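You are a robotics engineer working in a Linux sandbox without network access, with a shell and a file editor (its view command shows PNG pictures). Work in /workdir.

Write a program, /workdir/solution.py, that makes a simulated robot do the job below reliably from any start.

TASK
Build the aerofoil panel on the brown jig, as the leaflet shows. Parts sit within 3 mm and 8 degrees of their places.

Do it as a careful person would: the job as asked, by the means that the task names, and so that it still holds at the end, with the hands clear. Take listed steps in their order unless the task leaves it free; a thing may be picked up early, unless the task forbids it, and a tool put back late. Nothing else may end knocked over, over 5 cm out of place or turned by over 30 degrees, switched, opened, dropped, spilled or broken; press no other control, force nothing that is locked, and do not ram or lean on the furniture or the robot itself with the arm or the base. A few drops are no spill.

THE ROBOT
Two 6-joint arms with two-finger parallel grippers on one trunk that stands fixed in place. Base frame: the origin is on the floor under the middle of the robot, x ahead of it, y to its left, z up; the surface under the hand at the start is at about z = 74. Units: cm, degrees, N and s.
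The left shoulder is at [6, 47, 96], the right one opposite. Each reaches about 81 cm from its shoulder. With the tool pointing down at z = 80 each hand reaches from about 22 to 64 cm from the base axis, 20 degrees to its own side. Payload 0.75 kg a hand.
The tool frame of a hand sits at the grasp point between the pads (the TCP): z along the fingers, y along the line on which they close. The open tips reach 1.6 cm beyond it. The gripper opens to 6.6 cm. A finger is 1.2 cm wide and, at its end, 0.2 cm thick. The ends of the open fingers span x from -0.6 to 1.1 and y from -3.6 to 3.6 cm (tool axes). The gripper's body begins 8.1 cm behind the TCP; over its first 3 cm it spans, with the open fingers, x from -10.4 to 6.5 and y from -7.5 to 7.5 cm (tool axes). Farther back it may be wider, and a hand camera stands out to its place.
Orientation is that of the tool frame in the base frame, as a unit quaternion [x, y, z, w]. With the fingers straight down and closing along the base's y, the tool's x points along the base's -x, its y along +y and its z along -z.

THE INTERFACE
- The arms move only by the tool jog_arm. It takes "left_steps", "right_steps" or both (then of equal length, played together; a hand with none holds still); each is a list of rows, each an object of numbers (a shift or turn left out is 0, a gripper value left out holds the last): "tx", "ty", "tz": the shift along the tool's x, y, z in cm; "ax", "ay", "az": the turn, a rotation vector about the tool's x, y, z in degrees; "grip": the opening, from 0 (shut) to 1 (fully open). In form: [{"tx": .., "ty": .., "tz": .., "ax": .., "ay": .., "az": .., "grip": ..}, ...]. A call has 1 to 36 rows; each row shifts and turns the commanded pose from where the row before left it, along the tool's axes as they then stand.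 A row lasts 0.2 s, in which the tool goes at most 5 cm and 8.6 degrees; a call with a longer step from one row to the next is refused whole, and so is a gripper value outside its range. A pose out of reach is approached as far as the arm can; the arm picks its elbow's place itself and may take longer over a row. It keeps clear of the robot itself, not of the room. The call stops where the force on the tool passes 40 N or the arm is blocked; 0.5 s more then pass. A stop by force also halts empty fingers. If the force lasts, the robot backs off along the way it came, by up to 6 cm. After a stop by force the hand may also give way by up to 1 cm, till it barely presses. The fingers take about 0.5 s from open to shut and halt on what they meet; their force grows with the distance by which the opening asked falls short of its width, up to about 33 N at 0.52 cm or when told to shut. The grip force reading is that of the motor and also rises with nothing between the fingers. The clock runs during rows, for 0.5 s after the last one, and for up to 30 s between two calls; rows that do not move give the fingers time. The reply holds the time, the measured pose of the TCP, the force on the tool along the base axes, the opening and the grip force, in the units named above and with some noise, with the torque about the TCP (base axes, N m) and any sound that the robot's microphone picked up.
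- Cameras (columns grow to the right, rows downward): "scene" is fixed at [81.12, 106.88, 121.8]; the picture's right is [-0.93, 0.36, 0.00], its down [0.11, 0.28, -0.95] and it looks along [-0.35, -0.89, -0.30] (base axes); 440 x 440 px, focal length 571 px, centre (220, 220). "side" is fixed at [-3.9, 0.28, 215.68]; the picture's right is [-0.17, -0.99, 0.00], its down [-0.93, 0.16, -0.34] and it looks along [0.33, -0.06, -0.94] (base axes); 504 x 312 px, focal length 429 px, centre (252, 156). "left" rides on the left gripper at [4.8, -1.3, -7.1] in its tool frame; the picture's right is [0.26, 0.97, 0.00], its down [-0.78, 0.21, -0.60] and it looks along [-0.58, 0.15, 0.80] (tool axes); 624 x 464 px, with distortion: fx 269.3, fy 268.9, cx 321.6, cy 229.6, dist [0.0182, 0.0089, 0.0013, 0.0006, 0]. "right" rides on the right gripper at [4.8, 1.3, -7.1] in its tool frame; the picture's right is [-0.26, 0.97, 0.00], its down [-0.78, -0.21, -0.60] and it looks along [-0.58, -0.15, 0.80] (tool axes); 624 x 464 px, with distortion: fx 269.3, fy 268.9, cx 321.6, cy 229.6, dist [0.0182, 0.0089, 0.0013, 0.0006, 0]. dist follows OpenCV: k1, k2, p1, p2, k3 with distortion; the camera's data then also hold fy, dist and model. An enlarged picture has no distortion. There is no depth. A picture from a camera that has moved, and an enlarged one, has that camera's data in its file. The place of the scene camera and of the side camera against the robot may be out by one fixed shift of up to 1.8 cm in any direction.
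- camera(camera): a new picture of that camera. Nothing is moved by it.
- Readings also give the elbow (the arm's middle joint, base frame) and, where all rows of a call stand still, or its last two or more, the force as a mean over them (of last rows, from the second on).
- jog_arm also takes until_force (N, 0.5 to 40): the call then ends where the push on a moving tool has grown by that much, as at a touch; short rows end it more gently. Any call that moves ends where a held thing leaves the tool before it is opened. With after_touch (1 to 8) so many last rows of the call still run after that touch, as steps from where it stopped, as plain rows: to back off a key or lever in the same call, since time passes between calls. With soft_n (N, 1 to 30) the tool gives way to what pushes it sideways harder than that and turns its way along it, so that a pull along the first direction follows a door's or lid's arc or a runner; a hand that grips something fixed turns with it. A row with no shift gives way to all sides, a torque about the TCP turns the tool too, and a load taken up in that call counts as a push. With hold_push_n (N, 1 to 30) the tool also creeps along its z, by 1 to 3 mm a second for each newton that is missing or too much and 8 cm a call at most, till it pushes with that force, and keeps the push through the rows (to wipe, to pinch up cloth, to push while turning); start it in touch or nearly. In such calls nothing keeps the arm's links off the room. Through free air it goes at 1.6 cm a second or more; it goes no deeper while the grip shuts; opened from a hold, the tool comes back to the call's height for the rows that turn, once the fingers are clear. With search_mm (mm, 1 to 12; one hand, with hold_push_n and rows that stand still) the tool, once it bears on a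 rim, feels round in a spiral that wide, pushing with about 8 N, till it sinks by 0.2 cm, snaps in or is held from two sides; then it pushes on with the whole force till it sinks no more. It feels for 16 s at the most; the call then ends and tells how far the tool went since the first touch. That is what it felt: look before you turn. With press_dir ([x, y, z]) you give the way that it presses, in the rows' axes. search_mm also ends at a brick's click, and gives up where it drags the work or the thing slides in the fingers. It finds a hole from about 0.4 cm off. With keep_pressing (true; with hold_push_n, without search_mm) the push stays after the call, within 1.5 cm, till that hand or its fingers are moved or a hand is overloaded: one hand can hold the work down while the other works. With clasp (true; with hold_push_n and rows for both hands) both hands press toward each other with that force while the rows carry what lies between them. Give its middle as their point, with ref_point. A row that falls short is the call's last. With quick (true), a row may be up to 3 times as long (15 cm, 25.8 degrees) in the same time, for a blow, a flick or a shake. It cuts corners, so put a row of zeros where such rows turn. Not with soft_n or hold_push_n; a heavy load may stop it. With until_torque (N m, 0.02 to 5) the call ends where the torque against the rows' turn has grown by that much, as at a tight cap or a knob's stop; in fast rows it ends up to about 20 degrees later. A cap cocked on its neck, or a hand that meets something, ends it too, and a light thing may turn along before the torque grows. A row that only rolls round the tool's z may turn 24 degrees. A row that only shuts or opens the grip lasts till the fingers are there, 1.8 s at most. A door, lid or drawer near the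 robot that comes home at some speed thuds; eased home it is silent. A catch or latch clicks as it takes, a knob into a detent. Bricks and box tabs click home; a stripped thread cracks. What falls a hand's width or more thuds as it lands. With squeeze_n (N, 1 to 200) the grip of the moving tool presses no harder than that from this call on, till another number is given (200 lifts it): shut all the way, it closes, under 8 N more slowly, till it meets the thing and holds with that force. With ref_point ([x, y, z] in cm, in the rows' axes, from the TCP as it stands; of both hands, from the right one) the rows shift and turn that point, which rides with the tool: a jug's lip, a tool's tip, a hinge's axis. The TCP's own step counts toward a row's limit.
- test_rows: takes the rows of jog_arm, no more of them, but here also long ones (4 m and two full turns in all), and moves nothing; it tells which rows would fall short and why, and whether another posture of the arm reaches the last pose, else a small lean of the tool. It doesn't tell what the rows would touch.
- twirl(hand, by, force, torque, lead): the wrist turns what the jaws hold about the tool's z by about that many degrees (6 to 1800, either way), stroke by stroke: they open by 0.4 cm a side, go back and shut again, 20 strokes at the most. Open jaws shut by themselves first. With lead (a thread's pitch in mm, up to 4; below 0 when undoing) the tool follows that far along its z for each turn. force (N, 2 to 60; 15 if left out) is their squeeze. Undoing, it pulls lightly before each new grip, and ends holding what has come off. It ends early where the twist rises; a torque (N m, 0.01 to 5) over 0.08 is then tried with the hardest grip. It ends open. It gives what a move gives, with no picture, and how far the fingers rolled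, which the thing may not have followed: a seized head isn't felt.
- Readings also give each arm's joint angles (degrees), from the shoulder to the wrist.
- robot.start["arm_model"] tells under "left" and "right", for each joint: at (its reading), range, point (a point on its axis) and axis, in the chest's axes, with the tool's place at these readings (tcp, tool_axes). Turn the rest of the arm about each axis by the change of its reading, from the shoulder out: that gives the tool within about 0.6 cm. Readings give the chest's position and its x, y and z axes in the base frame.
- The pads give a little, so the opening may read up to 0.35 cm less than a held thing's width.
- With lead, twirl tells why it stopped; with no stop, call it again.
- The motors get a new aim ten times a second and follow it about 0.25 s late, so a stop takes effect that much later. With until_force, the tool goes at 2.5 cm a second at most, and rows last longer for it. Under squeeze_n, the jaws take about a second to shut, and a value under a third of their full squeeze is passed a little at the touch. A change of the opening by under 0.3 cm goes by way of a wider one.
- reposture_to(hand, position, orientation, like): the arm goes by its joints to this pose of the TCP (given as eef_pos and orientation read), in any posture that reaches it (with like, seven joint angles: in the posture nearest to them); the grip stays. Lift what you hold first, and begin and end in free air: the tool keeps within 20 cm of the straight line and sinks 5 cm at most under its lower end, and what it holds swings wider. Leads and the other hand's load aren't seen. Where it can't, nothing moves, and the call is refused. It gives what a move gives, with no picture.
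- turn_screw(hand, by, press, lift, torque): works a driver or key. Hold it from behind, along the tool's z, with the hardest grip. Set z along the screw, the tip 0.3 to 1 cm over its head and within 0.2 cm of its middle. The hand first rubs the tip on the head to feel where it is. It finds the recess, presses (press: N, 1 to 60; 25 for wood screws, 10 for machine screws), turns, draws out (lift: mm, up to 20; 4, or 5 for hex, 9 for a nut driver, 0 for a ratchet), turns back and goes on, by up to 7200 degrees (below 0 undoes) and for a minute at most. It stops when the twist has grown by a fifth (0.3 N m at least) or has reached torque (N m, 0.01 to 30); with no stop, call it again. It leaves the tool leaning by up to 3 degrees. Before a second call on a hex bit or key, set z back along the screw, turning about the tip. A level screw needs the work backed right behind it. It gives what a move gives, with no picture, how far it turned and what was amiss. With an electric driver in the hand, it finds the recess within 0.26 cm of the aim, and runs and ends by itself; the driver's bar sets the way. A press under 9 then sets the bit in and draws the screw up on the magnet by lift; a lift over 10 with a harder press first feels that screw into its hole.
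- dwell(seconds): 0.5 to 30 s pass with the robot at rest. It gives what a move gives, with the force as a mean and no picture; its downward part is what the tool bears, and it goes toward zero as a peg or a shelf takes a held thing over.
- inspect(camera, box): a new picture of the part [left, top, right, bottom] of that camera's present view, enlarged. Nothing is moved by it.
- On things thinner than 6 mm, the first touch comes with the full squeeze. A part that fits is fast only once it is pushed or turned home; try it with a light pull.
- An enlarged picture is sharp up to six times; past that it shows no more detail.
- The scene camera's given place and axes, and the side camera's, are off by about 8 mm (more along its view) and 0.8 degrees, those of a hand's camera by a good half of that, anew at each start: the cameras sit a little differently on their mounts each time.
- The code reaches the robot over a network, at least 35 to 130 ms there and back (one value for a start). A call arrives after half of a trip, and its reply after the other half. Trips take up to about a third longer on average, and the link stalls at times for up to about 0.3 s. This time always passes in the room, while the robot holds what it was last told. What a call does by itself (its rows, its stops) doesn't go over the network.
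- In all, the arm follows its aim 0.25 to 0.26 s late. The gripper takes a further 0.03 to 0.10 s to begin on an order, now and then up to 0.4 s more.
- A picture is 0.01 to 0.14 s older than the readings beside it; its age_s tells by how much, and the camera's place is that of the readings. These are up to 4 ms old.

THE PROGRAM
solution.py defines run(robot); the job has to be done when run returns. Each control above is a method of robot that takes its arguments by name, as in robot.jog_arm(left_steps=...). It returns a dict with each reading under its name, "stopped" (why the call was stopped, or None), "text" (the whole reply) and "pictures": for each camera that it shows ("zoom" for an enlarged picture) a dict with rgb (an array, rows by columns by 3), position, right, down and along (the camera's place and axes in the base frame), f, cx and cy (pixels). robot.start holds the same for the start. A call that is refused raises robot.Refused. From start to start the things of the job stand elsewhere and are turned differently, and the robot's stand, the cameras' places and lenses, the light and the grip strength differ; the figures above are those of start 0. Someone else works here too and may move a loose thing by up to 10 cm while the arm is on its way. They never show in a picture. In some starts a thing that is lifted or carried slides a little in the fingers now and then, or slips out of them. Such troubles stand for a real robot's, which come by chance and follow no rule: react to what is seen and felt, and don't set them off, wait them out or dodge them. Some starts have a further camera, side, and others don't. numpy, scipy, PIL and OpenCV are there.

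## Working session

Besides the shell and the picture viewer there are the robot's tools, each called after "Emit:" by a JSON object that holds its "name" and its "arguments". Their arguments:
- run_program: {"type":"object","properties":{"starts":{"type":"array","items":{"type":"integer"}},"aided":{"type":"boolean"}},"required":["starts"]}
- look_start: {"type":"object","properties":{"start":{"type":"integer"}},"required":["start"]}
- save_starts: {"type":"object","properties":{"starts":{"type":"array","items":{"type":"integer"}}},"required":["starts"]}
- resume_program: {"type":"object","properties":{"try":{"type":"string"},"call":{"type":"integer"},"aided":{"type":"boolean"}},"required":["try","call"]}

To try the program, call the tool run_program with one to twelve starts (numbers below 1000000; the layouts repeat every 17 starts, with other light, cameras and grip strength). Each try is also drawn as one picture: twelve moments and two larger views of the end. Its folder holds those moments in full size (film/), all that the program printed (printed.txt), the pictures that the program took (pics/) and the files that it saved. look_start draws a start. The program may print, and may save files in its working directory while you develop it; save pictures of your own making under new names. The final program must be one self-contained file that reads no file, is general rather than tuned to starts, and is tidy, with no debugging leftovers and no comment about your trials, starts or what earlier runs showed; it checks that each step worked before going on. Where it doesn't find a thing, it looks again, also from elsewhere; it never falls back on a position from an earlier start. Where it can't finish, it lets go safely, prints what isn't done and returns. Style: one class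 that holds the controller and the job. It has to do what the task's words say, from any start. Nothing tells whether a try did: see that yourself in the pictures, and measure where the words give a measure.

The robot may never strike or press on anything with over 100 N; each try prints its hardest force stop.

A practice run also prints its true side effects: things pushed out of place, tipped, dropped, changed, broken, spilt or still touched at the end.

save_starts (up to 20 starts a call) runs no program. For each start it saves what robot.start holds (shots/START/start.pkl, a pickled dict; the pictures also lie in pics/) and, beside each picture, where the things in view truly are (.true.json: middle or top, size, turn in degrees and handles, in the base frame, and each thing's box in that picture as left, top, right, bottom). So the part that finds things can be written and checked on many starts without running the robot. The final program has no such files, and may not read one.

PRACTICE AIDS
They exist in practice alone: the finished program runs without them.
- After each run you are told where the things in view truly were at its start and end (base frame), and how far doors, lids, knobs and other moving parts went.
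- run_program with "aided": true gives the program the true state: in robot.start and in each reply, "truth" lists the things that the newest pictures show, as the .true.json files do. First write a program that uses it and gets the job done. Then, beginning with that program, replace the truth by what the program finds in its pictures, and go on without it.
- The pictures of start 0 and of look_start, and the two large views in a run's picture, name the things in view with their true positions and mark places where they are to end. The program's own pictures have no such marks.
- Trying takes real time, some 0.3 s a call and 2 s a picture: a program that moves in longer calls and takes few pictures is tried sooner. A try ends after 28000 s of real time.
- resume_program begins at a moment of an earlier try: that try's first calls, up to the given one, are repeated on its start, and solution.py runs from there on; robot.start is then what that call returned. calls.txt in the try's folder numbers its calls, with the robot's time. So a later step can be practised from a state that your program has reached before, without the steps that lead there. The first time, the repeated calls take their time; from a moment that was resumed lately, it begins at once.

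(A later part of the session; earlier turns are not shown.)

```bash
cd /workdir; grep -v "steady\|grip" runs/043_start130/trace.txt | grep "note spruce"; grep -v "steady\|grip" runs/043_start130/trace.txt | sed -n '/=== 17/,/=== 18/p' | head -30 | cut -c1-150; for r in 124 125 126 127 209 131; do echo $r; grep "RECOVER" runs/043_start$r/trace.txt | head -6 | cut -c1-120; done
```

```text
  57  note spruce spar 1.95 [-23.82 -3.40 -1.53][.4 -1.1 -.1] True
  57  note spruce spar 1.81 [-14.05 .04 -.16][.1 -23.2 .0] True
 738  note spruce spar 1.91 [-23.84 -3.16 -1.40][-1.1 3.4 -.6] True
 756  note spruce spar 1.91 [-23.38 -2.78 -1.40][-.5 2.7 -.4] True
 736  === 17 spruce spar 0.0
 736  RECOVER Failed('there is no way to bring the spruce spar to its place')
 736  RECOVER Failed('there is no way to bring the spruce spar to its place')
 736  SEARCH spruce spar 1
 738  note spruce spar 1.91 [-23.84 -3.16 -1.40][-1.1 3.4 -.6] True
 738  PICK right tip[.0 .0 -.3] z[.0 .0 -1.0] cam[-.0 -1.0 -.0]
 740   track r ok [1.00 .98] [-.06 .05 .00][.6 -3.8 .4] @ [-23.89 -3.11 -1.40][-.5 -.4 -.1]
 740   again 1.91 [-.06 .05 .00 .62 -3.78 .43]
 742   STOP ["right hand out of reach, approached as far as the arm can: row 3 (row 3: the arm would meet the robot's body; short by 0.5 cm and 0.0 de
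 742  RECOVER Failed('the right arm did not finish a move: out of reach')
 743  DRAG spruce spar [-23.89 -3.11 -1.40][-.5 -.4 -.1]
 747  cal r False 0.00 0 [.00 .00 .00 .00 .00 .00]
 752  lower [.07 .07 1.37 s0.0] [-.01 -.05 .91 s-0.0] [-.03 -.12 .80 s0.3] [.13 .15 .80 s0.7]
 754  RECOVER Failed('there is no way to bring the spruce spar to its place')
 754  SEARCH spruce spar 1
 756  note spruce spar 1.91 [-23.38 -2.78 -1.40][-.5 2.7 -.4] True
 756  PICK right tip[.0 .0 -.3] z[.0 .0 -1.0] cam[-.0 -1.0 -.0]
 758   track r ok [1.00 .98] [-.01 .04 -.01][.4 -3.4 .3] @ [-23.39 -2.74 -1.41][-.1 -.7 -.2]
 758   again 1.91 [-.01 .04 -.01 .38 -3.38 .26]
 764   track r ok [.97 .90] [-.00 -.00 .02][-.3 -.0 .1] @ [-23.51 -2.70 3.67][.2 -.3 -.7]
 764  INSERT right 
 768   track l ok [.90 .80] [.21 .00 -.00][.3 -.2 .2] @ [-3.38 -.52 6.82][-.1 -.3 -.4]
 771   track l ok [.92 .78] [.27 .00 .05][.3 -.4 .1] @ [-3.25 .12 4.37][.2 -.3 .2]
 775   track l ok [.95 .82] [.20 .00 .01][.3 -.2 .2] @ [-3.22 .04 3.79][-.1 -.1 -.1]
 781   lower [.24 .06 1.57 s0.1] [.02 .02 1.05 s-0.0] [-.02 -.03 .90 s0.2] [.22 -.05 .85 s0.6] [.23 -.03 .84 s1.0]
 783   track l ok [.92 .84] [.23 .00 -.02][.3 -.3 .2] @ [-3.11 -.04 2.92][.0 -.5 -.0]
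 783   misfit [.18 .73]
 784   rub 0.3 [-.02 .19 -.01]
 784   lower 
 786   track l ok [.93 .82] [.18 .00 -.04][.3 .2 .1] @ [-3.13 .18 2.90][.1 -.4 .1]
124
  66  RECOVER Failed('the spruce spar is no longer in the fingers')
 446  RECOVER Failed('the fingers did not close on a part')
 448  RECOVER Failed('the foam block is not where it was')
 491  RECOVER Failed('a held part does not show')
 701  RECOVER Failed('the tray is no longer in the fingers')
125
  66  RECOVER Failed('the spruce spar is no longer in the fingers')
 524  RECOVER Failed('the fingers did not close on a part')
 526  RECOVER Failed('the foam block is not where it was')
 766  RECOVER Failed('the carbon tube is no longer in the fingers')
 783  RECOVER Failed('the carbon tube is not where it was')
 847  RECOVER Failed('the carbon tube is not where it was')
126
  66  RECOVER Failed('the spruce spar is no longer in the fingers')
 198  RECOVER Failed('the plywood rib is no longer in the fingers')
 639  RECOVER Failed('the foam block is not where it was')
 736  RECOVER Failed('the spruce spar is no longer in the fingers')
127
  68  RECOVER Failed('the spruce spar is no longer in the fingers')
 288  RECOVER Failed('the plywood rib is no longer in the fingers')
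 612  RECOVER Failed('the fingers did not close on a part')
 614  RECOVER Failed('the foam block is not where it was')
 788  RECOVER Failed('the tray is no longer in the fingers')
 893  RECOVER Failed('no spruce spar was found')
209
 178  RECOVER Failed('the end rib does not go in')
 299  RECOVER Failed('the plywood rib is no longer in the fingers')
 771  RECOVER Failed('the servo is no longer in the fingers')
131
 118  RECOVER Failed('the end rib is no longer in the fingers')
 600  RECOVER Failed('the foam block is no longer in the fingers')
 606  RECOVER Failed('the foam block is not where it was')
 711  RECOVER Failed('the tray is no longer in the fingers')
```

```bash
cd /workdir; ls; ls src dev; cat mk.sh; wc -l src/*.py
```

```text
__pycache__
dev
dv.sh
mk.sh
mont.py
pics
rs.py
runs
shots
solution.py
src
start0
tmp
dev:
a1.py
a10.py
a11.py
a12.py
a13.py
a2.py
a3.py
a4.py
a5.py
a6.py
a7.py
a8.py
a9.py
b1.py
b10.py
b2.py
b3.py
b4.py
b5.py
b6.py
b7.py
b8.py
b9.py
c1.py
c2.py
c3.py
c4.py
c5.py
c6.py
c7.py
c8.py
c9.py
cat.py
d1.py
d2.py
d3.py
d4.py
d5.py
d6.py
e1.py
e2.py
e3.py
e30.py
e4.py
e5.py
e6.py
e7.py
e8.py
e9.py
ed.py
eq.py
exp_base.py
f1.py
f2.py
f3.py
f4.py
f5.py
f6.py
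fin.py
g1.py
g2.py
g3.py
g4.py
g5.py
h1.py
k0.py
k1.py
k2.py
k3.py
lib.py
m1.py
m2.py
m3.py
m4.py
off.py
ofit.py
old
p0_geom.py
p1.py
p1_arm.py
q1.py
r1.py
s1.py
sag.py
t.sh
t1.py
v.py
w1.py
w2.py

src:
a_geom.py
b_view.py
c_arm.py
d_kinds.py
d_shapes.py
e_core.py
f_find.py
g_plan.py
h_move.py
i_job.py
x1.py
x2.py
x3.py
y_debug.py
z_run.py
#!/bin/sh
cd /workdir/src; cat a_geom.py b_view.py c_arm.py d_shapes.py d_kinds.py e_core.py f_find.py g_plan.py h_move.py i_job.py "$@" > ../solution.py; python -m py_compile ../solution.py
   299 src/a_geom.py
   162 src/b_view.py
   111 src/c_arm.py
   118 src/d_kinds.py
   169 src/d_shapes.py
   343 src/e_core.py
   422 src/f_find.py
   160 src/g_plan.py
   337 src/h_move.py
   194 src/i_job.py
   159 src/x1.py
     5 src/x2.py
    27 src/x3.py
    31 src/y_debug.py
     4 src/z_run.py
  2541 total
```

```bash
cd /workdir; ./mk.sh z_run.py; cat src/g_plan.py src/i_job.py src/z_run.py
```

```text
    # ------------------------------------------------------------ planning

    def reach_costs(self, poses):
        """For rows of a hand's poses, what it costs the arms to get there: the right arm's columns, then the left's."""
        room = np.concatenate([arm.room(arm.joints(poses)) for arm in self.arms], 1)
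        return np.where(room > 3, np.maximum(14 - room, 0) / 5, np.inf)

    def access_costs(self, thing, places, tools, openings, lift):
        """The same for each place of a part and each grasp, where the open hand has to come and go from above."""
        poses = places[:, None] @ tools
        costs = np.max([self.reach_costs(way) for way in (poses, shift(z=4) @ poses, backed(poses, 3.5))], 0)
        poses = np.tile(poses, (1, 2, 1, 1))
        costs[poses[..., 2, 2] > -0.5] = np.inf
        costs += np.maximum((poses @ self.right.mount)[..., 2, 2] + 0.75, 0) * 5
        skip = [thing] + [arm.body for arm in self.arms]
        for opening in np.unique(openings):
            chosen = np.isfinite(costs) & (np.r_[openings, openings] == opening)
            if chosen.any():
                room = np.minimum(*(self.clearance(gripper(opening), way, skip, 0.7)
                                    for way in (shift(z=lift) @ poses[chosen], backed(poses[chosen], 2.5))))
                costs[chosen] += np.where(room > 0.03, 5 * np.maximum(0.7 - room, 0), np.inf)
        return costs

    def table_places(self, thing):
        """Places on free parts of the table where a part may be put down."""
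        x, y = grid(np.arange(-20, 21, 3), np.arange(-48, 30, 3))
        spots = self.jig.place @ shift(x, y, 1 - BOARD)
        ball = Shape().box(span(0, 1), span(0, 1), (0, 1))
        need = np.ptp(thing.shape.cloud, axis=0).max() / 2 + 2.5
        spots = spots[self.clearance(ball, spots, [thing, self.room] + [arm.body for arm in self.arms], need) >= need]
        if thing.kind.long or not len(spots):
            return np.zeros((0, 4, 4))
        distances = [abs(np.linalg.norm(spots[:, :2, 3] - arm.shoulder[:2], axis=1) - 38) for arm in self.arms]
        best = sorted({each.argmin() for each in (*distances, np.maximum(*distances))})
        places = spots[best, None] @ shift(z=-1) @ spin("z", np.arange(0, 360, 20)) @ thing.kind.rests[0]
        return places.reshape(-1, 4, 4)

    def meeting_places(self):
        """Places in the air, between the arms, where a part may change hands."""
        x, y, z = self.random.uniform((32, -12, TABLE + 16), (46, 6, TABLE + 30), (700, 3)).T
        return shift(x, y, z) @ pose(R=Rotation.random(len(x), random_state=self.random).as_matrix())

    def covered(self, thing):
        """Whether a seated part keeps this one from being lifted."""
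        unseated = [other for other in self.things if not other.seat]
        return self.clearance(thing.shape, shift(z=1.1) @ thing.place[None], unseated)[0] < -0.2

    def reluctance(self, tools, last_is_held):
        """What the grasps cost on top, so that other ways are taken after a failure or many tries of the same."""
        repeats = np.zeros((2, len(tools)))
        for arm, tool in self.tried:
            distance, angle = apart(tool, tools)
            repeats[self.arms.index(arm)] += (distance < 1) & (angle < 20)
        repeats[:, -1] *= not last_is_held
        chance = np.random.default_rng(self.failures).random(repeats.size) * min(2.5 * self.failures, 12)
        return 5 * np.maximum(repeats.ravel() - 2, 0) + chance

    def plan(self, thing, seat):
        """The cheapest way to bring a part to its seat, over changes of hands and of grasp.

        Gives the cost and the first move: a method and its arguments."""
        kind, holder = thing.kind, self.holder(thing)
        if not holder and self.covered(thing):
            return np.inf, None, None
        grasps = kind.grasps + ([(inv(holder.hold), holder.span, 0.0)] if holder else [])
        tools, widths, own = (np.array(column) for column in zip(*grasps))
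        n, own = len(grasps), np.r_[own, own]
        own = own + self.reluctance(tools, bool(holder))
        sources = thing.place @ kind.turns
        goals = (shift(z=kind.drops)[:, None] @ self.jig.place @ seat.place @ kind.turns).reshape(-1, 4, 4)
        seating = self.access_costs(thing, goals, tools, opened(widths, 0.5), 0)
        seating += 6 * np.repeat(kind.drops - kind.drops[0], len(kind.turns))[:, None]
        graph = np.full((2 * n + 2, 2 * n + 2), np.inf)
        if holder:
            now = self.arms.index(holder) * n + n - 1
            distance, angle = apart(tools[-1], tools)
            alike = now - n + 1 + np.nonzero((distance < 0.5) & (angle < 8))[0]
            seating[:, now] = seating[:, alike].min(1) + 8 * holder.misses
            graph[-2, now] = 1
        else:
            taking = np.maximum(*(self.access_costs(thing, sources, tools, opened(widths, by), 0.3)
                                  for by in (1.4, 0.1)))
            graph[-2, :-2] = taking.min(0) + own / 2 + 1
        graph[:-2, -1] = seating.min(0) + own + 1
        relays, moves = None, {}
        if (graph[-2] + graph[:, -1]).min() > self.RELAY + 6:
            relays = [(places, self.reach_costs(places[:, None] @ tools))
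                      for places in (self.meeting_places(), self.table_places(thing))]
            relays[1][1][np.tile((relays[1][0][:, None] @ tools)[..., 2, 2] > -0.5, 2)] = np.inf
            air, table = (np.isfinite(costs).T.astype(np.float32) @ np.isfinite(costs) > 0 for _, costs in relays)
            air &= np.arange(2 * n)[:, None] // n != np.arange(2 * n) // n
            if holder:
                air[:, [n - 1, 2 * n - 1]] = table[:, [n - 1, 2 * n - 1]] = False
        for _ in range(1500):
            if relays:
                graph[:-2, :-2] = np.where(air, self.RELAY, np.where(table, 1.3 * self.RELAY, np.inf)) + own / 2
            total, route = shortest_path(graph, 2 * n, 2 * n + 1)
            route = route[1:-1]
            if not route:
                break
            untried = [pair for pair in zip(route[:-1], route[1:]) if pair not in moves]
            if not untried:
                arm, grasp = self.arms[route[0] // n], grasps[route[0] % n]
                if not holder:
                    return total, self.pick, (arm, thing, sources[taking[:, route[0]].argmin()], grasp)
                if len(route) == 1:
                    return total, self.insert, (arm, seat, goals[seating[:, route[0]].argmin()])
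                return total, *moves[route[0], route[1]]
            a, b = untried[0]
            giver, taker = self.arms[a // n], self.arms[b // n]
            if air[a, b]:
                air[a] &= np.tile(self.side_by_side(kind, grasps[a % n]) + [False] * bool(holder), 2)
                place = self.meeting(thing, *relays[0], (a, b), (grasps[a % n], grasps[b % n])) if air[a, b] else None
                air[a, b] = place is not None
                if air[a, b]:
                    moves[a, b] = self.hand_over, (giver, taker, place, grasps[b % n])
            else:
                places, costs = relays[1]
                for node in (a, b):
                    if node not in moves:
                        moves[node] = costs[:, node] = self.access_costs(
                            thing, places, tools[[node % n]], opened(widths[[node % n]]), 0.3)[:, node // n]
                        table[node] = table[:, node] = table[node] & np.isfinite(costs + costs[:, [node]]).any(0)
                if table[a, b]:
                    moves[a, b] = self.put_down, (giver, places[(costs[:, a] + costs[:, b]).argmin()])
        return np.inf, None, None

    def side_by_side(self, kind, grasp):
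        """Which of a kind's grasps leave room for this one at the same time, also as the hands come and go."""
        key = kind.name, grasp[0].tobytes()
        if key not in self.known_pairs:
            tools, widths, _ = (np.array(column) for column in zip(*kind.grasps))
            room = np.zeros(len(tools))
            for width in np.unique(widths):
                others = inv(grasp[0]) @ tools[widths == width]
                hand, other = gripper(opened(grasp[1], 0.8)), gripper(opened(width))
                room[widths == width] = np.min([hand.clearance(other, shift(z=leaving) @ others @ shift(z=-coming), 0.4)
                                                for coming, leaving in ((0, 0), (6, 0), (0, 6))], 0)
            self.known_pairs[key] = list(room > 0.3)
        return self.known_pairs[key]

    def meeting(self, thing, places, costs, nodes, grasps):
        """The best of some places for two hands to hold a part at once, if any will do."""
        arms = [self.arms[2 * node // costs.shape[1]] for node in nodes]
        total = costs[:, nodes].sum(1)
        places, total = places[np.isfinite(total)], total[np.isfinite(total)]
        postures = [[arm.joints(places @ grasp[0] @ shift(z=-back)) for back in (0, 6)]
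                    for arm, grasp in zip(arms, grasps)]
        for arm, (at, before) in zip(arms, postures):
            reachable = (arm.room(before) > 3) & (abs(before[:, 0]) < 76)
            total += abs(at - arm.q).max(1) / 150 + np.where(reachable, 0, np.inf)
        total[~(elbow_room(arms[0], postures[0][0], arms[1], postures[1][0]) > 2)] = np.inf
        skip = [thing] + [arm.body for arm in arms]
        for k in np.argsort(total)[:min(6, np.isfinite(total).sum())]:
            hands = [(gripper(3.0), places[[k]] @ grasp[0] @ shift(z=np.array([0, -6]))) for grasp in grasps]
            shapes = [(thing.shape, places[[k]])] + hands
            if all(self.clearance(shape, at, skip, 3).min() >= 3 for shape, at in shapes):
                return places[k]
        return None

    # ------------------------------------------------------------ the job

    def view_of(self, arm, x, y, distance, *attitude):
        """A picture of a spot of the table, given from the jig."""
        view = self.picture_of(arm, carry(self.jig.place, (x, y, -BOARD)), distance, *attitude)
        self.read_colours(view)
        return view

    def survey(self):
        """Finds the rack with the ribs, the stand, the leaflet and the loose parts."""
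        left, right = self.left, self.right
        leaflet_views = [self.view_of(left, 13, 12, 32)]
        for y, distance in ((33, 32), (33, 36), (29, 28), (37, 40)):
            views = [self.view_of(left, -2, y, distance), self.view_of(left, -2, y, distance - 6, -90, 25, -90)]
            if self.find_rack(views):
                break
        else:
            raise Failed("the rack was not found")
        for y, distance in ((8, 32), (4, 27), (11, 36)):
            bar_views = [self.view_of(arm, -21, y * arm.side, distance) for arm in (left, right)]
            if self.find_stand(bar_views):
                break
        leaflet_views.append(self.view_of(right, 13, -12, 32))
        self.find_leaflet(leaflet_views)
        for view in leaflet_views + bar_views:
            self.read_colours(view)
        for view in leaflet_views + bar_views[1:]:
            self.scan(view)
        for x in (19, 7, -6, -19):
            self.scan(self.view_of(right, x, -40, 32))
        for name, kind in self.kinds.items():
            if kind.long:
                self.find_bars(bar_views, kind, self.wanted(name))
        for name, kind in self.kinds.items():
            self.search(kind, self.wanted(name))

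    def wanted(self, name):
        return sum(seat.name == name and not self.filled(seat) for seat in self.steps)

    def loose(self, kind):
        return [thing for thing in self.things if thing.kind is kind and thing.seat is None]

    def next_hint(self, kind):
        """The newest spot, in the jig's frame, that hinted at a kind of part and has no known part on it."""
        for k, (hinted, spot) in reversed(list(enumerate(self.hints))):
            if hinted is kind:
                del self.hints[k]
                parts = [thing for thing in self.things if thing.kind and not thing.seat]
                if all(np.linalg.norm(carry(part.place, part.shape.cloud.mean(0)) - spot) > 2.5 for part in parts):
                    return carry(inv(self.jig.place), spot)[:2]
        return None

    def search(self, kind, count=1):
        """Looks for parts of a kind till so many are known: closely where there were hints, then all over the table."""
        spots = [(x, y) for x in (-20, -7, 6, 19) for y in (-44, -28, -10, 10, 28) if x < 15 or abs(y) > 20]
        spots = list(self.random.normal(spots, 2))
        here = np.array([-20, 0] if kind.long else [0, -20])
        views, examined = [], []
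        while spots and len(self.loose(kind)) < count:
            hint = self.next_hint(kind) if len(views) % 3 < 2 else None
            here = spots.pop(np.linalg.norm(spots - here, axis=1).argmin()) if hint is None else hint
            try:
                views.append(self.view_of(self.nearer(here), *here, 33 if kind.long else 26 if hint is None else 21))
                if kind.long:
                    self.find_bars(views[-3:], kind, count - len(self.loose(kind)))
                elif not kind.slender:
                    self.scan(views[-1], [kind])
                spot = self.stray_spot(views[-1], kind) if len(self.loose(kind)) < count and self.failures else None
                if spot is not None and all(np.linalg.norm(spot - other) > 4 for other in examined):
                    examined.append(spot)
                    self.examine(spot, kind)
            except Failed:
                continue

    def nearer(self, spot):
        """The arm for a spot that is given from the jig."""
        return self.left if spot[1] > 8 else self.right

    def examine(self, spot, kind):
        """Looks at a spot from above and from two sides for a part that has fallen there."""
        here = carry(inv(self.jig.place), spot)[:2]
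        views = []
        for lean, toward in ((0, 0), (30, -70), (30, 70)):
            views.append(self.view_of(self.nearer(here), *here, 20 + kind.sizes[2] / 2, toward, lean, toward))
            self.calibrate(views[-1])
        self.find_fallen(views, kind)

    def recover(self):
        """Takes the hands up from whatever they are at, and puts aside a part whose hold can't be made out."""
        for arm in self.arms:
            try:
                if self.free_room(arm, arm.tool()[None])[0] < 1.4:
                    self.glide(arm, shift(z=5) @ arm.tool())
                if arm.held:
                    try:
                        self.measure_hold(arm)
                    except Failed:
                        if arm.held:
                            self.set_aside(arm)
            except TROUBLE as failure:
                print(failure)

    def advance(self, seat):
        """Makes the next move toward a filled seat; a part that lies on the jig is dealt with before the others."""
        kind = self.kinds[seat.name]
        if not any(arm.held for arm in self.arms):
            self.search(kind, self.wanted(seat.name) if self.failures else 1)
        loose = self.loose(kind)
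        parts = list(filter(self.holder, loose)) or list(filter(self.over_jig, loose)) or loose
        if not parts:
            raise Failed(f"no {seat.name} was found")
        for part in parts:
            if not self.holder(part) and not part.stuck and max(self.misfit(part, self.jig.place @ seat.place)) < 1.2:
                return self.settle(part, seat, self.look_at_seat(part))
        _, move, arguments = min((self.plan(part, seat) for part in parts), key=lambda plan: plan[0])
        if move:
            return move(*arguments)
        for part in parts if self.failures % 2 else ():
            if self.holder(part):
                self.set_aside(self.holder(part))
            elif self.failures == 1:
                self.forget(part)
            else:
                self.drag_clear(part)
        raise Failed(f"there is no way to bring the {seat.name} to its place")

    def over_jig(self, thing):
        return self.board.gap(carry(inv(self.jig.place) @ thing.place, thing.shape.cloud) * [1, 1, 0], 1).min() <= 0

    def filled(self, seat):
        return any(thing.seat is seat for thing in self.things)

    def fill(self, seat):
        """Brings a part to a seat, move by move, with a new plan after each."""
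        self.failures, self.tried = 0, []
        for _ in range(50):
            if self.filled(seat):
                self.reference = Shape().add(self.jig.shape, np.eye(4))
                for thing in self.things:
                    if thing.seat and "rib" in thing.seat.name:
                        self.reference.add(thing.shape, thing.seat.place)
                return
            try:
                self.advance(seat)
            except TROUBLE as failure:
                print(failure)
                self.recover()
                self.failures += 1
            if self.failures > 12:
                break
        raise Failed(f"gave up on the {seat.name}")

    def check_panel(self):
        """Looks the panel over from both ends; a part in doubt loses its seat. The ribs hold the lower spar."""
        views = []
        for arm in self.arms:
            for y, lean in ((11, 0), (2, 15)):
                views.append(self.view_of(arm, -1, y * arm.side, 25, 0, lean, 0))
                self.calibrate(views[-1])
        for thing in [thing for thing in self.things if thing.seat in self.steps[1:]]:
            place = thing.place
            shown = [len(view.edges(thing.shape, inv(view.camera) @ place, self.screens(view, thing))[0])
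                     for view in views]
            best = [views[k] for k in np.argsort(shown)[::-1]]
            if max(self.measure_seat(views[::2] if thing.kind.long else best[:2], thing, place)) > 0.22:
                thing.seat, thing.stuck = None, False
            thing.place = place

    def leave(self):
        """Lets go of everything and takes the hands clear, with three tries for each."""
        for arm in self.arms * 3:
            try:
                if arm.held:
                    self.set_aside(arm)
                self.park(arm)
            except TROUBLE as failure:
                print(failure)
                self.recover()

    def build(self):
        try:
            self.get_bearings()
            self.survey()
            for seat in self.steps:
                self.fill(seat)
            self.check_panel()
            for seat in self.steps:
                self.fill(seat)
        except TROUBLE as failure:
            print(failure)
        self.leave()
        missing = [f"{seat.name} (part {k + 1})" for k, seat in enumerate(self.steps) if not self.filled(seat)]
        print("Not done: " + ", ".join(missing) if missing else "The panel is built.")


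def run(robot):
    PanelBuilder(robot).build()
```

```bash
cd /workdir; cat src/h_move.py
```

```text
    # ------------------------------------------------------------ fine moves

    def glide(self, arm, *goals, **options):
        """Takes a hand along straight lines through poses."""
        tools = []
        for a, b in zip((arm.tool(), *goals), goals):
            distance, angle = apart(a, b)
            shares = np.linspace(0, 1, int(max(distance / 0.9, angle / 4)) + 2)[1:, None]
            tools.extend(a @ exp6(log6(inv(a) @ b) * shares))
        postures = arm.joints(np.array(tools))
        if arm.room(postures).min() < -8:
            raise Failed(f"a way is out of the {arm.name} arm's reach")
        self.follow(arm, postures, arm.sag, **options)

    def nudge(self, arm, goal):
        """One correction of the aim toward a pose; a joint that has to turn back is first taken across its play."""
        miss = arm.joints(goal) - arm.q
        if not abs(miss).max() < 20 or abs(arm.load()).max() > 6:
            raise Failed(f"the {arm.name} arm does not get to a pose")
        crossing = np.where(abs(miss) > 0.04, np.sign(miss) * Arm.PLAY - arm.slack, 0)
        self.drive(arm, self.spaced(arm, [arm.aim, arm.aim + 0.9 * miss + 0.8 * crossing]))

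    def correct(self, arm, goal, tolerance, tries=4, points=((0, 0, 1.6),), sink=0.0):
        """Corrects a hand till some points of it are near enough; it may stay too low by sink."""
        for k in range(tries):
            miss = carry(arm.tool(), points) - carry(goal, points)
            low = np.clip(-miss[:, 2].mean(), 0, sink)
            worst = np.linalg.norm((miss + [0, 0, low]) * [1, 1, 0.3 if sink else 1], axis=1).max()
            if worst < tolerance * (1 + 0.1 * k):
                break
            self.nudge(arm, shift(z=-low) @ goal)

    def steady(self, arm, *target, **options):
        """The same in free air, where the arm's load can be read off."""
        self.correct(arm, *target, **options)
        arm.sag = arm.load()

    def lower(self, arm, goal, push=0.6, way=np.array([0, 0, -1.0])):
        """Takes a hand down, or another way, to a pose, or till it bears on something with its aim so far ahead."""
        for _ in range(18):
            rest = (goal - arm.tool())[:3, 3] @ way
            if rest < 0.05 or arm.strain() @ way > push:
                break
            self.nudge(arm, pose(-way * max(rest - 0.45, -0.1)) @ goal)

    # ------------------------------------------------------------ handling the parts

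    def measure_hold(self, arm, views=None, fresh=False):
        """Finds how a part lies in the fingers. Tells whether it lies much as before, so that the plan still holds.

        It is flat between the pads, but may have slid or turned; one just picked up may be the other way round."""
        self.check_grip(arm)
        thing, views, pads = arm.held, views or [self.look(arm)], shift(0.24, 0, 1.2)
        thing.place = arm.tool() @ arm.anchor
        leeways = [0.25, 0.04, 0.25, 0.7, 4, 0.7], [0.7, 0.04, 0.7, 0.7, 13, 0.7]
        if not self.track(views, thing, arm.tool() @ pads, leeways, thing.place @ thing.kind.twins if fresh else ()):
            raise Failed("a held part does not show")
        arm.hold = inv(arm.tool()) @ thing.place
        if apart(arm.hold, arm.anchor)[1] > 90:
            arm.anchor = arm.hold
            return False
        slide = log6(inv(pads) @ arm.hold @ inv(arm.anchor) @ pads) * [1, 0, 1, 0, 1, 0]
        if np.linalg.norm(slide[:3]) < 0.45 and abs(slide[4]) < 7:
            return True
        arm.anchor = pads @ exp6(slide) @ inv(pads) @ arm.anchor
        return False

    def check_grip(self, arm):
        """A part that has left the fingers is to be looked for along the way since it was last felt there."""
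        thing = arm.held
        if not arm.grips(arm.span):
            arm.held = None
            self.hints.extend((thing.kind, spot) for spot in np.linspace(thing.felt_at, thing.place[:3, 3], 3)[:-1])
            self.forget(thing)
            raise Failed(f"the {thing.kind.name} is no longer in the fingers")
        thing.felt_at = thing.place[:3, 3]

    def close_on(self, arm, thing, grasp, away):
        """Brings the open fingers round a part, along a way that a function of the distance gives, and shuts them."""
        tool, width, _ = grasp
        goal = thing.place @ tool
        self.glide(arm, away(goal, 3.5), away(goal, 2.6), width=opened(width))
        self.steady(arm, away(goal, 2.4), 0.25, sink=0.4)
        self.glide(arm, away(goal, 0.35))
        self.steady(arm, goal, 0.12)
        off = log6(inv(arm.tool()) @ goal)
        if np.linalg.norm(off[:3]) > 0.6:
            raise Failed("the fingers did not get round a part")
        self.drive(arm, [], 2, 0, squeeze_n=thing.kind.squeeze)
        if not arm.grips(width):
            self.grip(arm, opened(width))
            self.glide(arm, away(goal, 6))
            raise Failed("the fingers did not close on a part")
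        arm.held, arm.span, arm.misses, thing.stuck = thing, width, 0, False
        arm.hold = arm.anchor = exp6(off * [1, 0, 1, 0, 1, 0]) @ inv(tool)
        self.check_grip(arm)

    def open_to_look(self, arm, poses, width):
        """A picture from the first of some poses that will do, with the fingers as wide open as there is room for."""
        for tool in poses[arm.room(arm.joints(poses)) > 0]:
            for opening, need in ((6.6, 0.5), (opened(width), 0.1)):
                if self.free_room(arm, tool[None], opening)[0] > need:
                    self.travel(arm, tool, width=opening)
                    return self.look(arm)
        raise Failed(f"the {arm.name} hand has no room in front of a part")

    def pick(self, arm, thing, place, grasp):
        """Looks at a part once more from close by and, if it lies as planned for, takes and lifts it."""
        thing.place = place
        self.tried.append((arm, grasp[0]))
        self.park(self.other(arm))
        in_front = backed(place @ grasp[0], np.array([6.5, 5.5, 4.5, 3.5, 2.6]))
        self.find_again(self.open_to_look(arm, in_front, grasp[1]), thing)
        distance, angle = apart(place, thing.place)
        if distance < 1.0 and angle < 10:
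            self.close_on(arm, thing, grasp, backed)
            self.glide(arm, shift(z=5) @ arm.tool())
            self.measure_hold(arm, fresh=True)

    def hand_over(self, giver, taker, place, grasp):
        thing = giver.held
        self.tried.append((taker, grasp[0]))
        self.park(taker)
        self.travel(giver, place @ inv(giver.hold))
        if not self.measure_hold(giver):
            return
        view = self.open_to_look(taker, thing.place @ grasp[0] @ shift(z=-np.array([6, 5, 4])), grasp[1])
        held_at = thing.place
        if not self.track([view], thing, held_at @ grasp[0], [[0.3, 0.3, 0.3, 1, 1, 1]]):
            raise Failed("the second hand does not see the part")
        along = (inv(held_at) @ thing.place)[1, 3]
        if thing.kind.long and abs(along) > 1.2:
            giver.hold = giver.anchor = giver.hold @ shift(y=along)
            return self.move_hands()
        taker.trim, thing.place = held_at @ inv(thing.place), held_at
        self.close_on(taker, thing, grasp, lambda tool, distance: tool @ shift(z=-distance))
        giver.held = None
        self.grip(giver, opened(giver.span, 0.8))
        self.glide(giver, giver.tool() @ shift(z=-7))
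        self.park(giver)
        self.measure_hold(taker)

    def let_go(self, arm, by):
        """Eases off, so that the fingers don't sink as they open, and opens them till they are free."""
        self.follow(arm, [arm.q], arm.sag)
        self.grip(arm, opened(arm.span, by))
        if arm.width > opened(arm.span, by) + 0.2:
            self.grip(arm, opened(arm.width, 0.5))
        arm.held = None
        self.glide(arm, backed(arm.tool(), 6))

    def put_down(self, arm, place):
        self.park(self.other(arm))
        self.travel(arm, shift(z=4) @ place @ inv(arm.hold))
        if self.measure_hold(arm):
            self.glide(arm, shift(z=0.7) @ place @ inv(arm.hold))
            self.lower(arm, shift(z=-0.5) @ place @ inv(arm.hold), 0.35)
            self.let_go(arm, 1.4)

    def set_aside(self, arm):
        """Lets go of whatever a hand holds just above a free part of the table."""
        x, y, yaw = grid(np.arange(-21, 16, 3), np.arange(-48, 46, 3), np.arange(0, 360, 45))
        depth = max(carry(arm.hold, arm.held.shape.cloud)[:, 2].max(), 1.7)
        tools = self.jig.place @ shift(x, y, depth + 0.4 - BOARD) @ pointing(yaw)
        tools = tools[arm.room(arm.joints(tools)) > 8]
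        beside_jig = carry(self.jig.place, (-5, 30 * arm.side, 0))
        tools = tools[np.argsort(np.linalg.norm(tools[:, :3, 3] - beside_jig, axis=1))]
        self.park(self.other(arm))
        for some in np.array_split(tools, 30):
            room = self.clearance(arm.held.shape, shift(z=1.6) @ some @ arm.hold, [arm.held, arm.body], 1.9)
            some = some[room >= 1.9]
            some = some[self.free_room(arm, shift(z=1.2) @ some) > 1.4] if len(some) else some
            if len(some):
                self.travel(arm, shift(z=5) @ some[0])
                self.glide(arm, shift(z=1.2) @ some[0])
                self.lower(arm, some[0], 0.35)
                self.forget(arm.held)
                return self.let_go(arm, 2.5)
        raise Failed("there is no room to put a part down")

    def look_from(self, *arms):
        """Pictures from hands that are over the jig, each measured against it."""
        views = [self.look(arm) for arm in arms]
        for view in views:
            self.calibrate(view)
        return views

    def watch(self, arm):
        """Measures the jig and the hold in one picture; the other hand looks at the end of a long part."""
        return self.measure_hold(arm, self.look_from(*[self.other(arm)] * arm.held.kind.long, arm))

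    def misfit(self, thing, place):
        """How far the ends of a part lie beside, and how far above, where they would at a place."""
        ends = thing.shape.ends()
        misses = min(carry(thing.place @ thing.kind.turns, ends) - carry(place, ends), key=lambda each: abs(each).sum())
        return np.linalg.norm(misses[:, :2], axis=1).max(), misses[:, 2].max()

    def rub(self, arm, size):
        """Moves a hand's aim to and fro, along the span and across it, while it bears on something."""
        tool, load = arm.tool(), arm.load()
        moves = [shift(y=size), shift(y=-size), shift(0.6 * size, 0.6 * size), shift(-0.6 * size, -0.6 * size),
                 shift(-0.6 * size, 0.4 * size), shift(0.6 * size, -0.4 * size), shift()]
        self.follow(arm, np.repeat(arm.joints(np.array(moves) @ tool), 3, 0), load)

    def insert(self, arm, seat, goal):
        """Lines a held part up over its seat, lowers it in, and lets go once it is seen to be in."""
        thing, helper = arm.held, self.other(arm)
        drop = goal[2, 3] - (self.jig.place @ seat.place)[2, 3]

        def above(height):
            return shift(z=height - drop) @ goal @ inv(arm.hold)

        if not thing.kind.long:
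            self.park(helper)
        self.travel(arm, above(seat.depth + 4))
        if thing.kind.long:
            end = carry(self.jig.place, (seat.place[0, 3], 17 * helper.side, 1))
            self.travel(helper, self.viewpoint(helper, end, 21), width=6.6)
            if not self.watch(arm):
                return
        self.glide(arm, above(seat.depth + 1.3))
        for enough in (0.6, 0.75, 0.9):
            for height, tolerance in ((0.9, 0.2), (0.65, 0.075)):
                if not self.watch(arm):
                    return
                self.steady(arm, above(seat.depth + height), tolerance, 9, carry(arm.hold, thing.shape.ends()), 0.4)
            for size in (0, 0.3, 0.5):
                if size:
                    self.rub(arm, size)
                self.lower(arm, above(drop - 0.15))
                self.watch(arm)
                beside, over = self.misfit(thing, goal)
                if beside < 0.3 and over < enough * (seat.depth - drop):
                    self.let_go(arm, 0.5)
                    self.grip(arm, 6.6)
                    return self.settle(thing, seat, self.look_from(*[helper] * thing.kind.long, arm))
            self.glide(arm, shift(z=seat.depth + 1.3 - (thing.place[2, 3] - goal[2, 3] + drop)) @ arm.tool())
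        arm.misses += 1
        raise Failed(f"the {seat.name} does not go in")

    def point_at(self, spot, but=None):
        """Brings the shut fingers of a hand to just above a spot on the jig. Gives the arm and its pose at the spot."""
        yaw, lean, toward = grid(np.arange(-180, 180, 30), np.arange(0, 41, 10), (-45, 0, 45))
        tools = pose(spot) @ leaning(yaw, lean, toward) @ shift(-0.24, 0, -1.62)
        costs = self.access_costs(but, np.eye(4)[None], tools, np.zeros(len(tools)), 0)[0] + np.tile(lean / 10, 2)
        if not np.isfinite(costs.min()):
            raise Failed("no hand can get at a part to press on it")
        arm, tool = self.arms[costs.argmin() // len(tools)], tools[costs.argmin() % len(tools)]
        self.park(self.other(arm))
        self.travel(arm, shift(z=3.5) @ tool, width=0)
        self.look_from(arm)
        self.glide(arm, shift(z=0.9) @ tool)
        self.steady(arm, shift(z=0.7) @ tool, 0.12, sink=0.3)
        return arm, tool

    def shove(self, spot, way, distance):
        """Pushes a spot of a part sideways."""
        arm, tool = self.point_at(spot - 1.2 * way)
        self.steady(arm, tool, 0.12)
        self.lower(arm, pose((distance + 1.2) * way) @ tool, 0.7, way)
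        clear = pose(-0.8 * way) @ arm.tool()
        self.glide(arm, clear, shift(z=5) @ clear)

    def press(self, thing, place):
        """Shoves a part toward its place if it can be; else presses on its highest spot and draws it that way."""
        there = min(thing.place @ thing.kind.turns, key=lambda each: apart(each, place)[1])
        for spot, way in thing.kind.shoves:
            way = place[:3, :3] @ way
            distance = (carry(place, spot) - carry(there, spot)) @ way
            if distance > 0.16:
                return self.shove(carry(there, spot), way, distance)
        depths = (carry(there, thing.kind.spots) - carry(place, thing.kind.spots))[:, 2]
        spot = thing.kind.spots[depths.argmax()]
        arm, tool = self.point_at(carry(there, spot), thing)
        self.lower(arm, shift(z=-max(depths.max(), 0) - 0.4) @ tool, 0.7)
        way = (carry(place, spot * [1, 1, 0]) - carry(there, spot * [1, 1, 0]))[:2]
        if np.linalg.norm(way) > 0.15:
            self.correct(arm, shift(*np.clip(way, -0.5, 0.5)) @ arm.tool(), 0.07, 5)
        self.glide(arm, shift(z=5) @ arm.tool())

    def drag_clear(self, thing):
        """Draws a part that lies too close to something for any grasp into the open, with shut fingers on its top."""
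        heading, distance = grid(np.arange(0, 360, 30), 0.8 * np.arange(1, 8))
        moves = spin("z", heading) @ shift(distance) @ spin("z", -heading)
        tools, widths, _ = (np.array(column) for column in zip(*thing.kind.grasps))
        costs = self.access_costs(thing, moves @ thing.place, tools, opened(widths), 0.3).min(1) + 0.3 * distance
        skip = [thing, self.room] + [arm.body for arm in self.arms]
        room = self.clearance(thing.shape, shift(z=0.3) @ moves @ thing.place, skip, 3)
        costs[np.minimum.accumulate(room.reshape(12, -1), 1).ravel() < -0.1] = np.inf
        try:
            if np.isfinite(costs.min()):
                best = (costs - room).argmin()
                line = shift(z=np.arange(0, 6, 0.05)) @ thing.place @ pose(thing.shape.solids[0][0].mean(0))
                top = line[thing.shape.gap((inv(thing.place) @ line)[:, :3, 3], 1) <= 0][-1]
                arm, tool = self.point_at(top[:3, 3], thing)
                self.lower(arm, shift(z=-0.8) @ tool, 0.5)
                way = pose(np.linspace(0, moves[best, :3, 3], int(distance[best] / 0.3) + 2)[1:]) @ arm.tool()
                self.follow(arm, arm.joints(way), arm.load(), rest=1)
                self.glide(arm, shift(z=5) @ arm.tool())
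        finally:
            self.forget(thing)

    def look_at_seat(self, thing):
        """New pictures of a part on the jig, of a long part one of either end."""
        x, y = (inv(self.jig.place) @ thing.place)[:2, 3]
        spots = [(self.right, -14), (self.left, 14)] if thing.kind.long else [(self.nearer((x, y)), y)]
        views = []
        for arm, y in spots:
            views.append(self.view_of(arm, x, y, 22, 0, self.random.uniform(0, 30), self.random.uniform(-60, 60)))
            self.calibrate(views[-1])
        return views

    def measure_seat(self, views, thing, place):
        """How far a part that should be at a place lies beside it and above it; infinitely far if it does not show."""
        guesses = list(place @ thing.kind.twins) + ([thing.place] if max(self.misfit(thing, place)) > 0.5 else [])
        thing.place = place
        leeways = [0.15, 0.15, 0.2, 1, 1.5, 0.7], thing.kind.play
        if self.track(views, thing, place, leeways, guesses) > thing.kind.clarity:
            beside, over = self.misfit(thing, place)
            if over > -0.2:
                return beside, over
        return np.inf, np.inf

    def settle(self, thing, seat, views):
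        """Makes sure that a part lies in its seat: presses it home if it is a little off, and looks again."""
        place, thing.seat, thing.stuck = self.jig.place @ seat.place, None, True
        beside, over = self.measure_seat(views, thing, place)
        for attempt in range(5):
            if attempt:
                if beside < 2:
                    self.press(thing, place)
                beside, over = self.measure_seat(self.look_at_seat(thing), thing, place)
            if max(beside, over) < 0.19 + 0.02 * attempt:
                thing.place, thing.seat = place, seat
                return
        raise Failed(f"the {seat.name} does not sit in its place")
```

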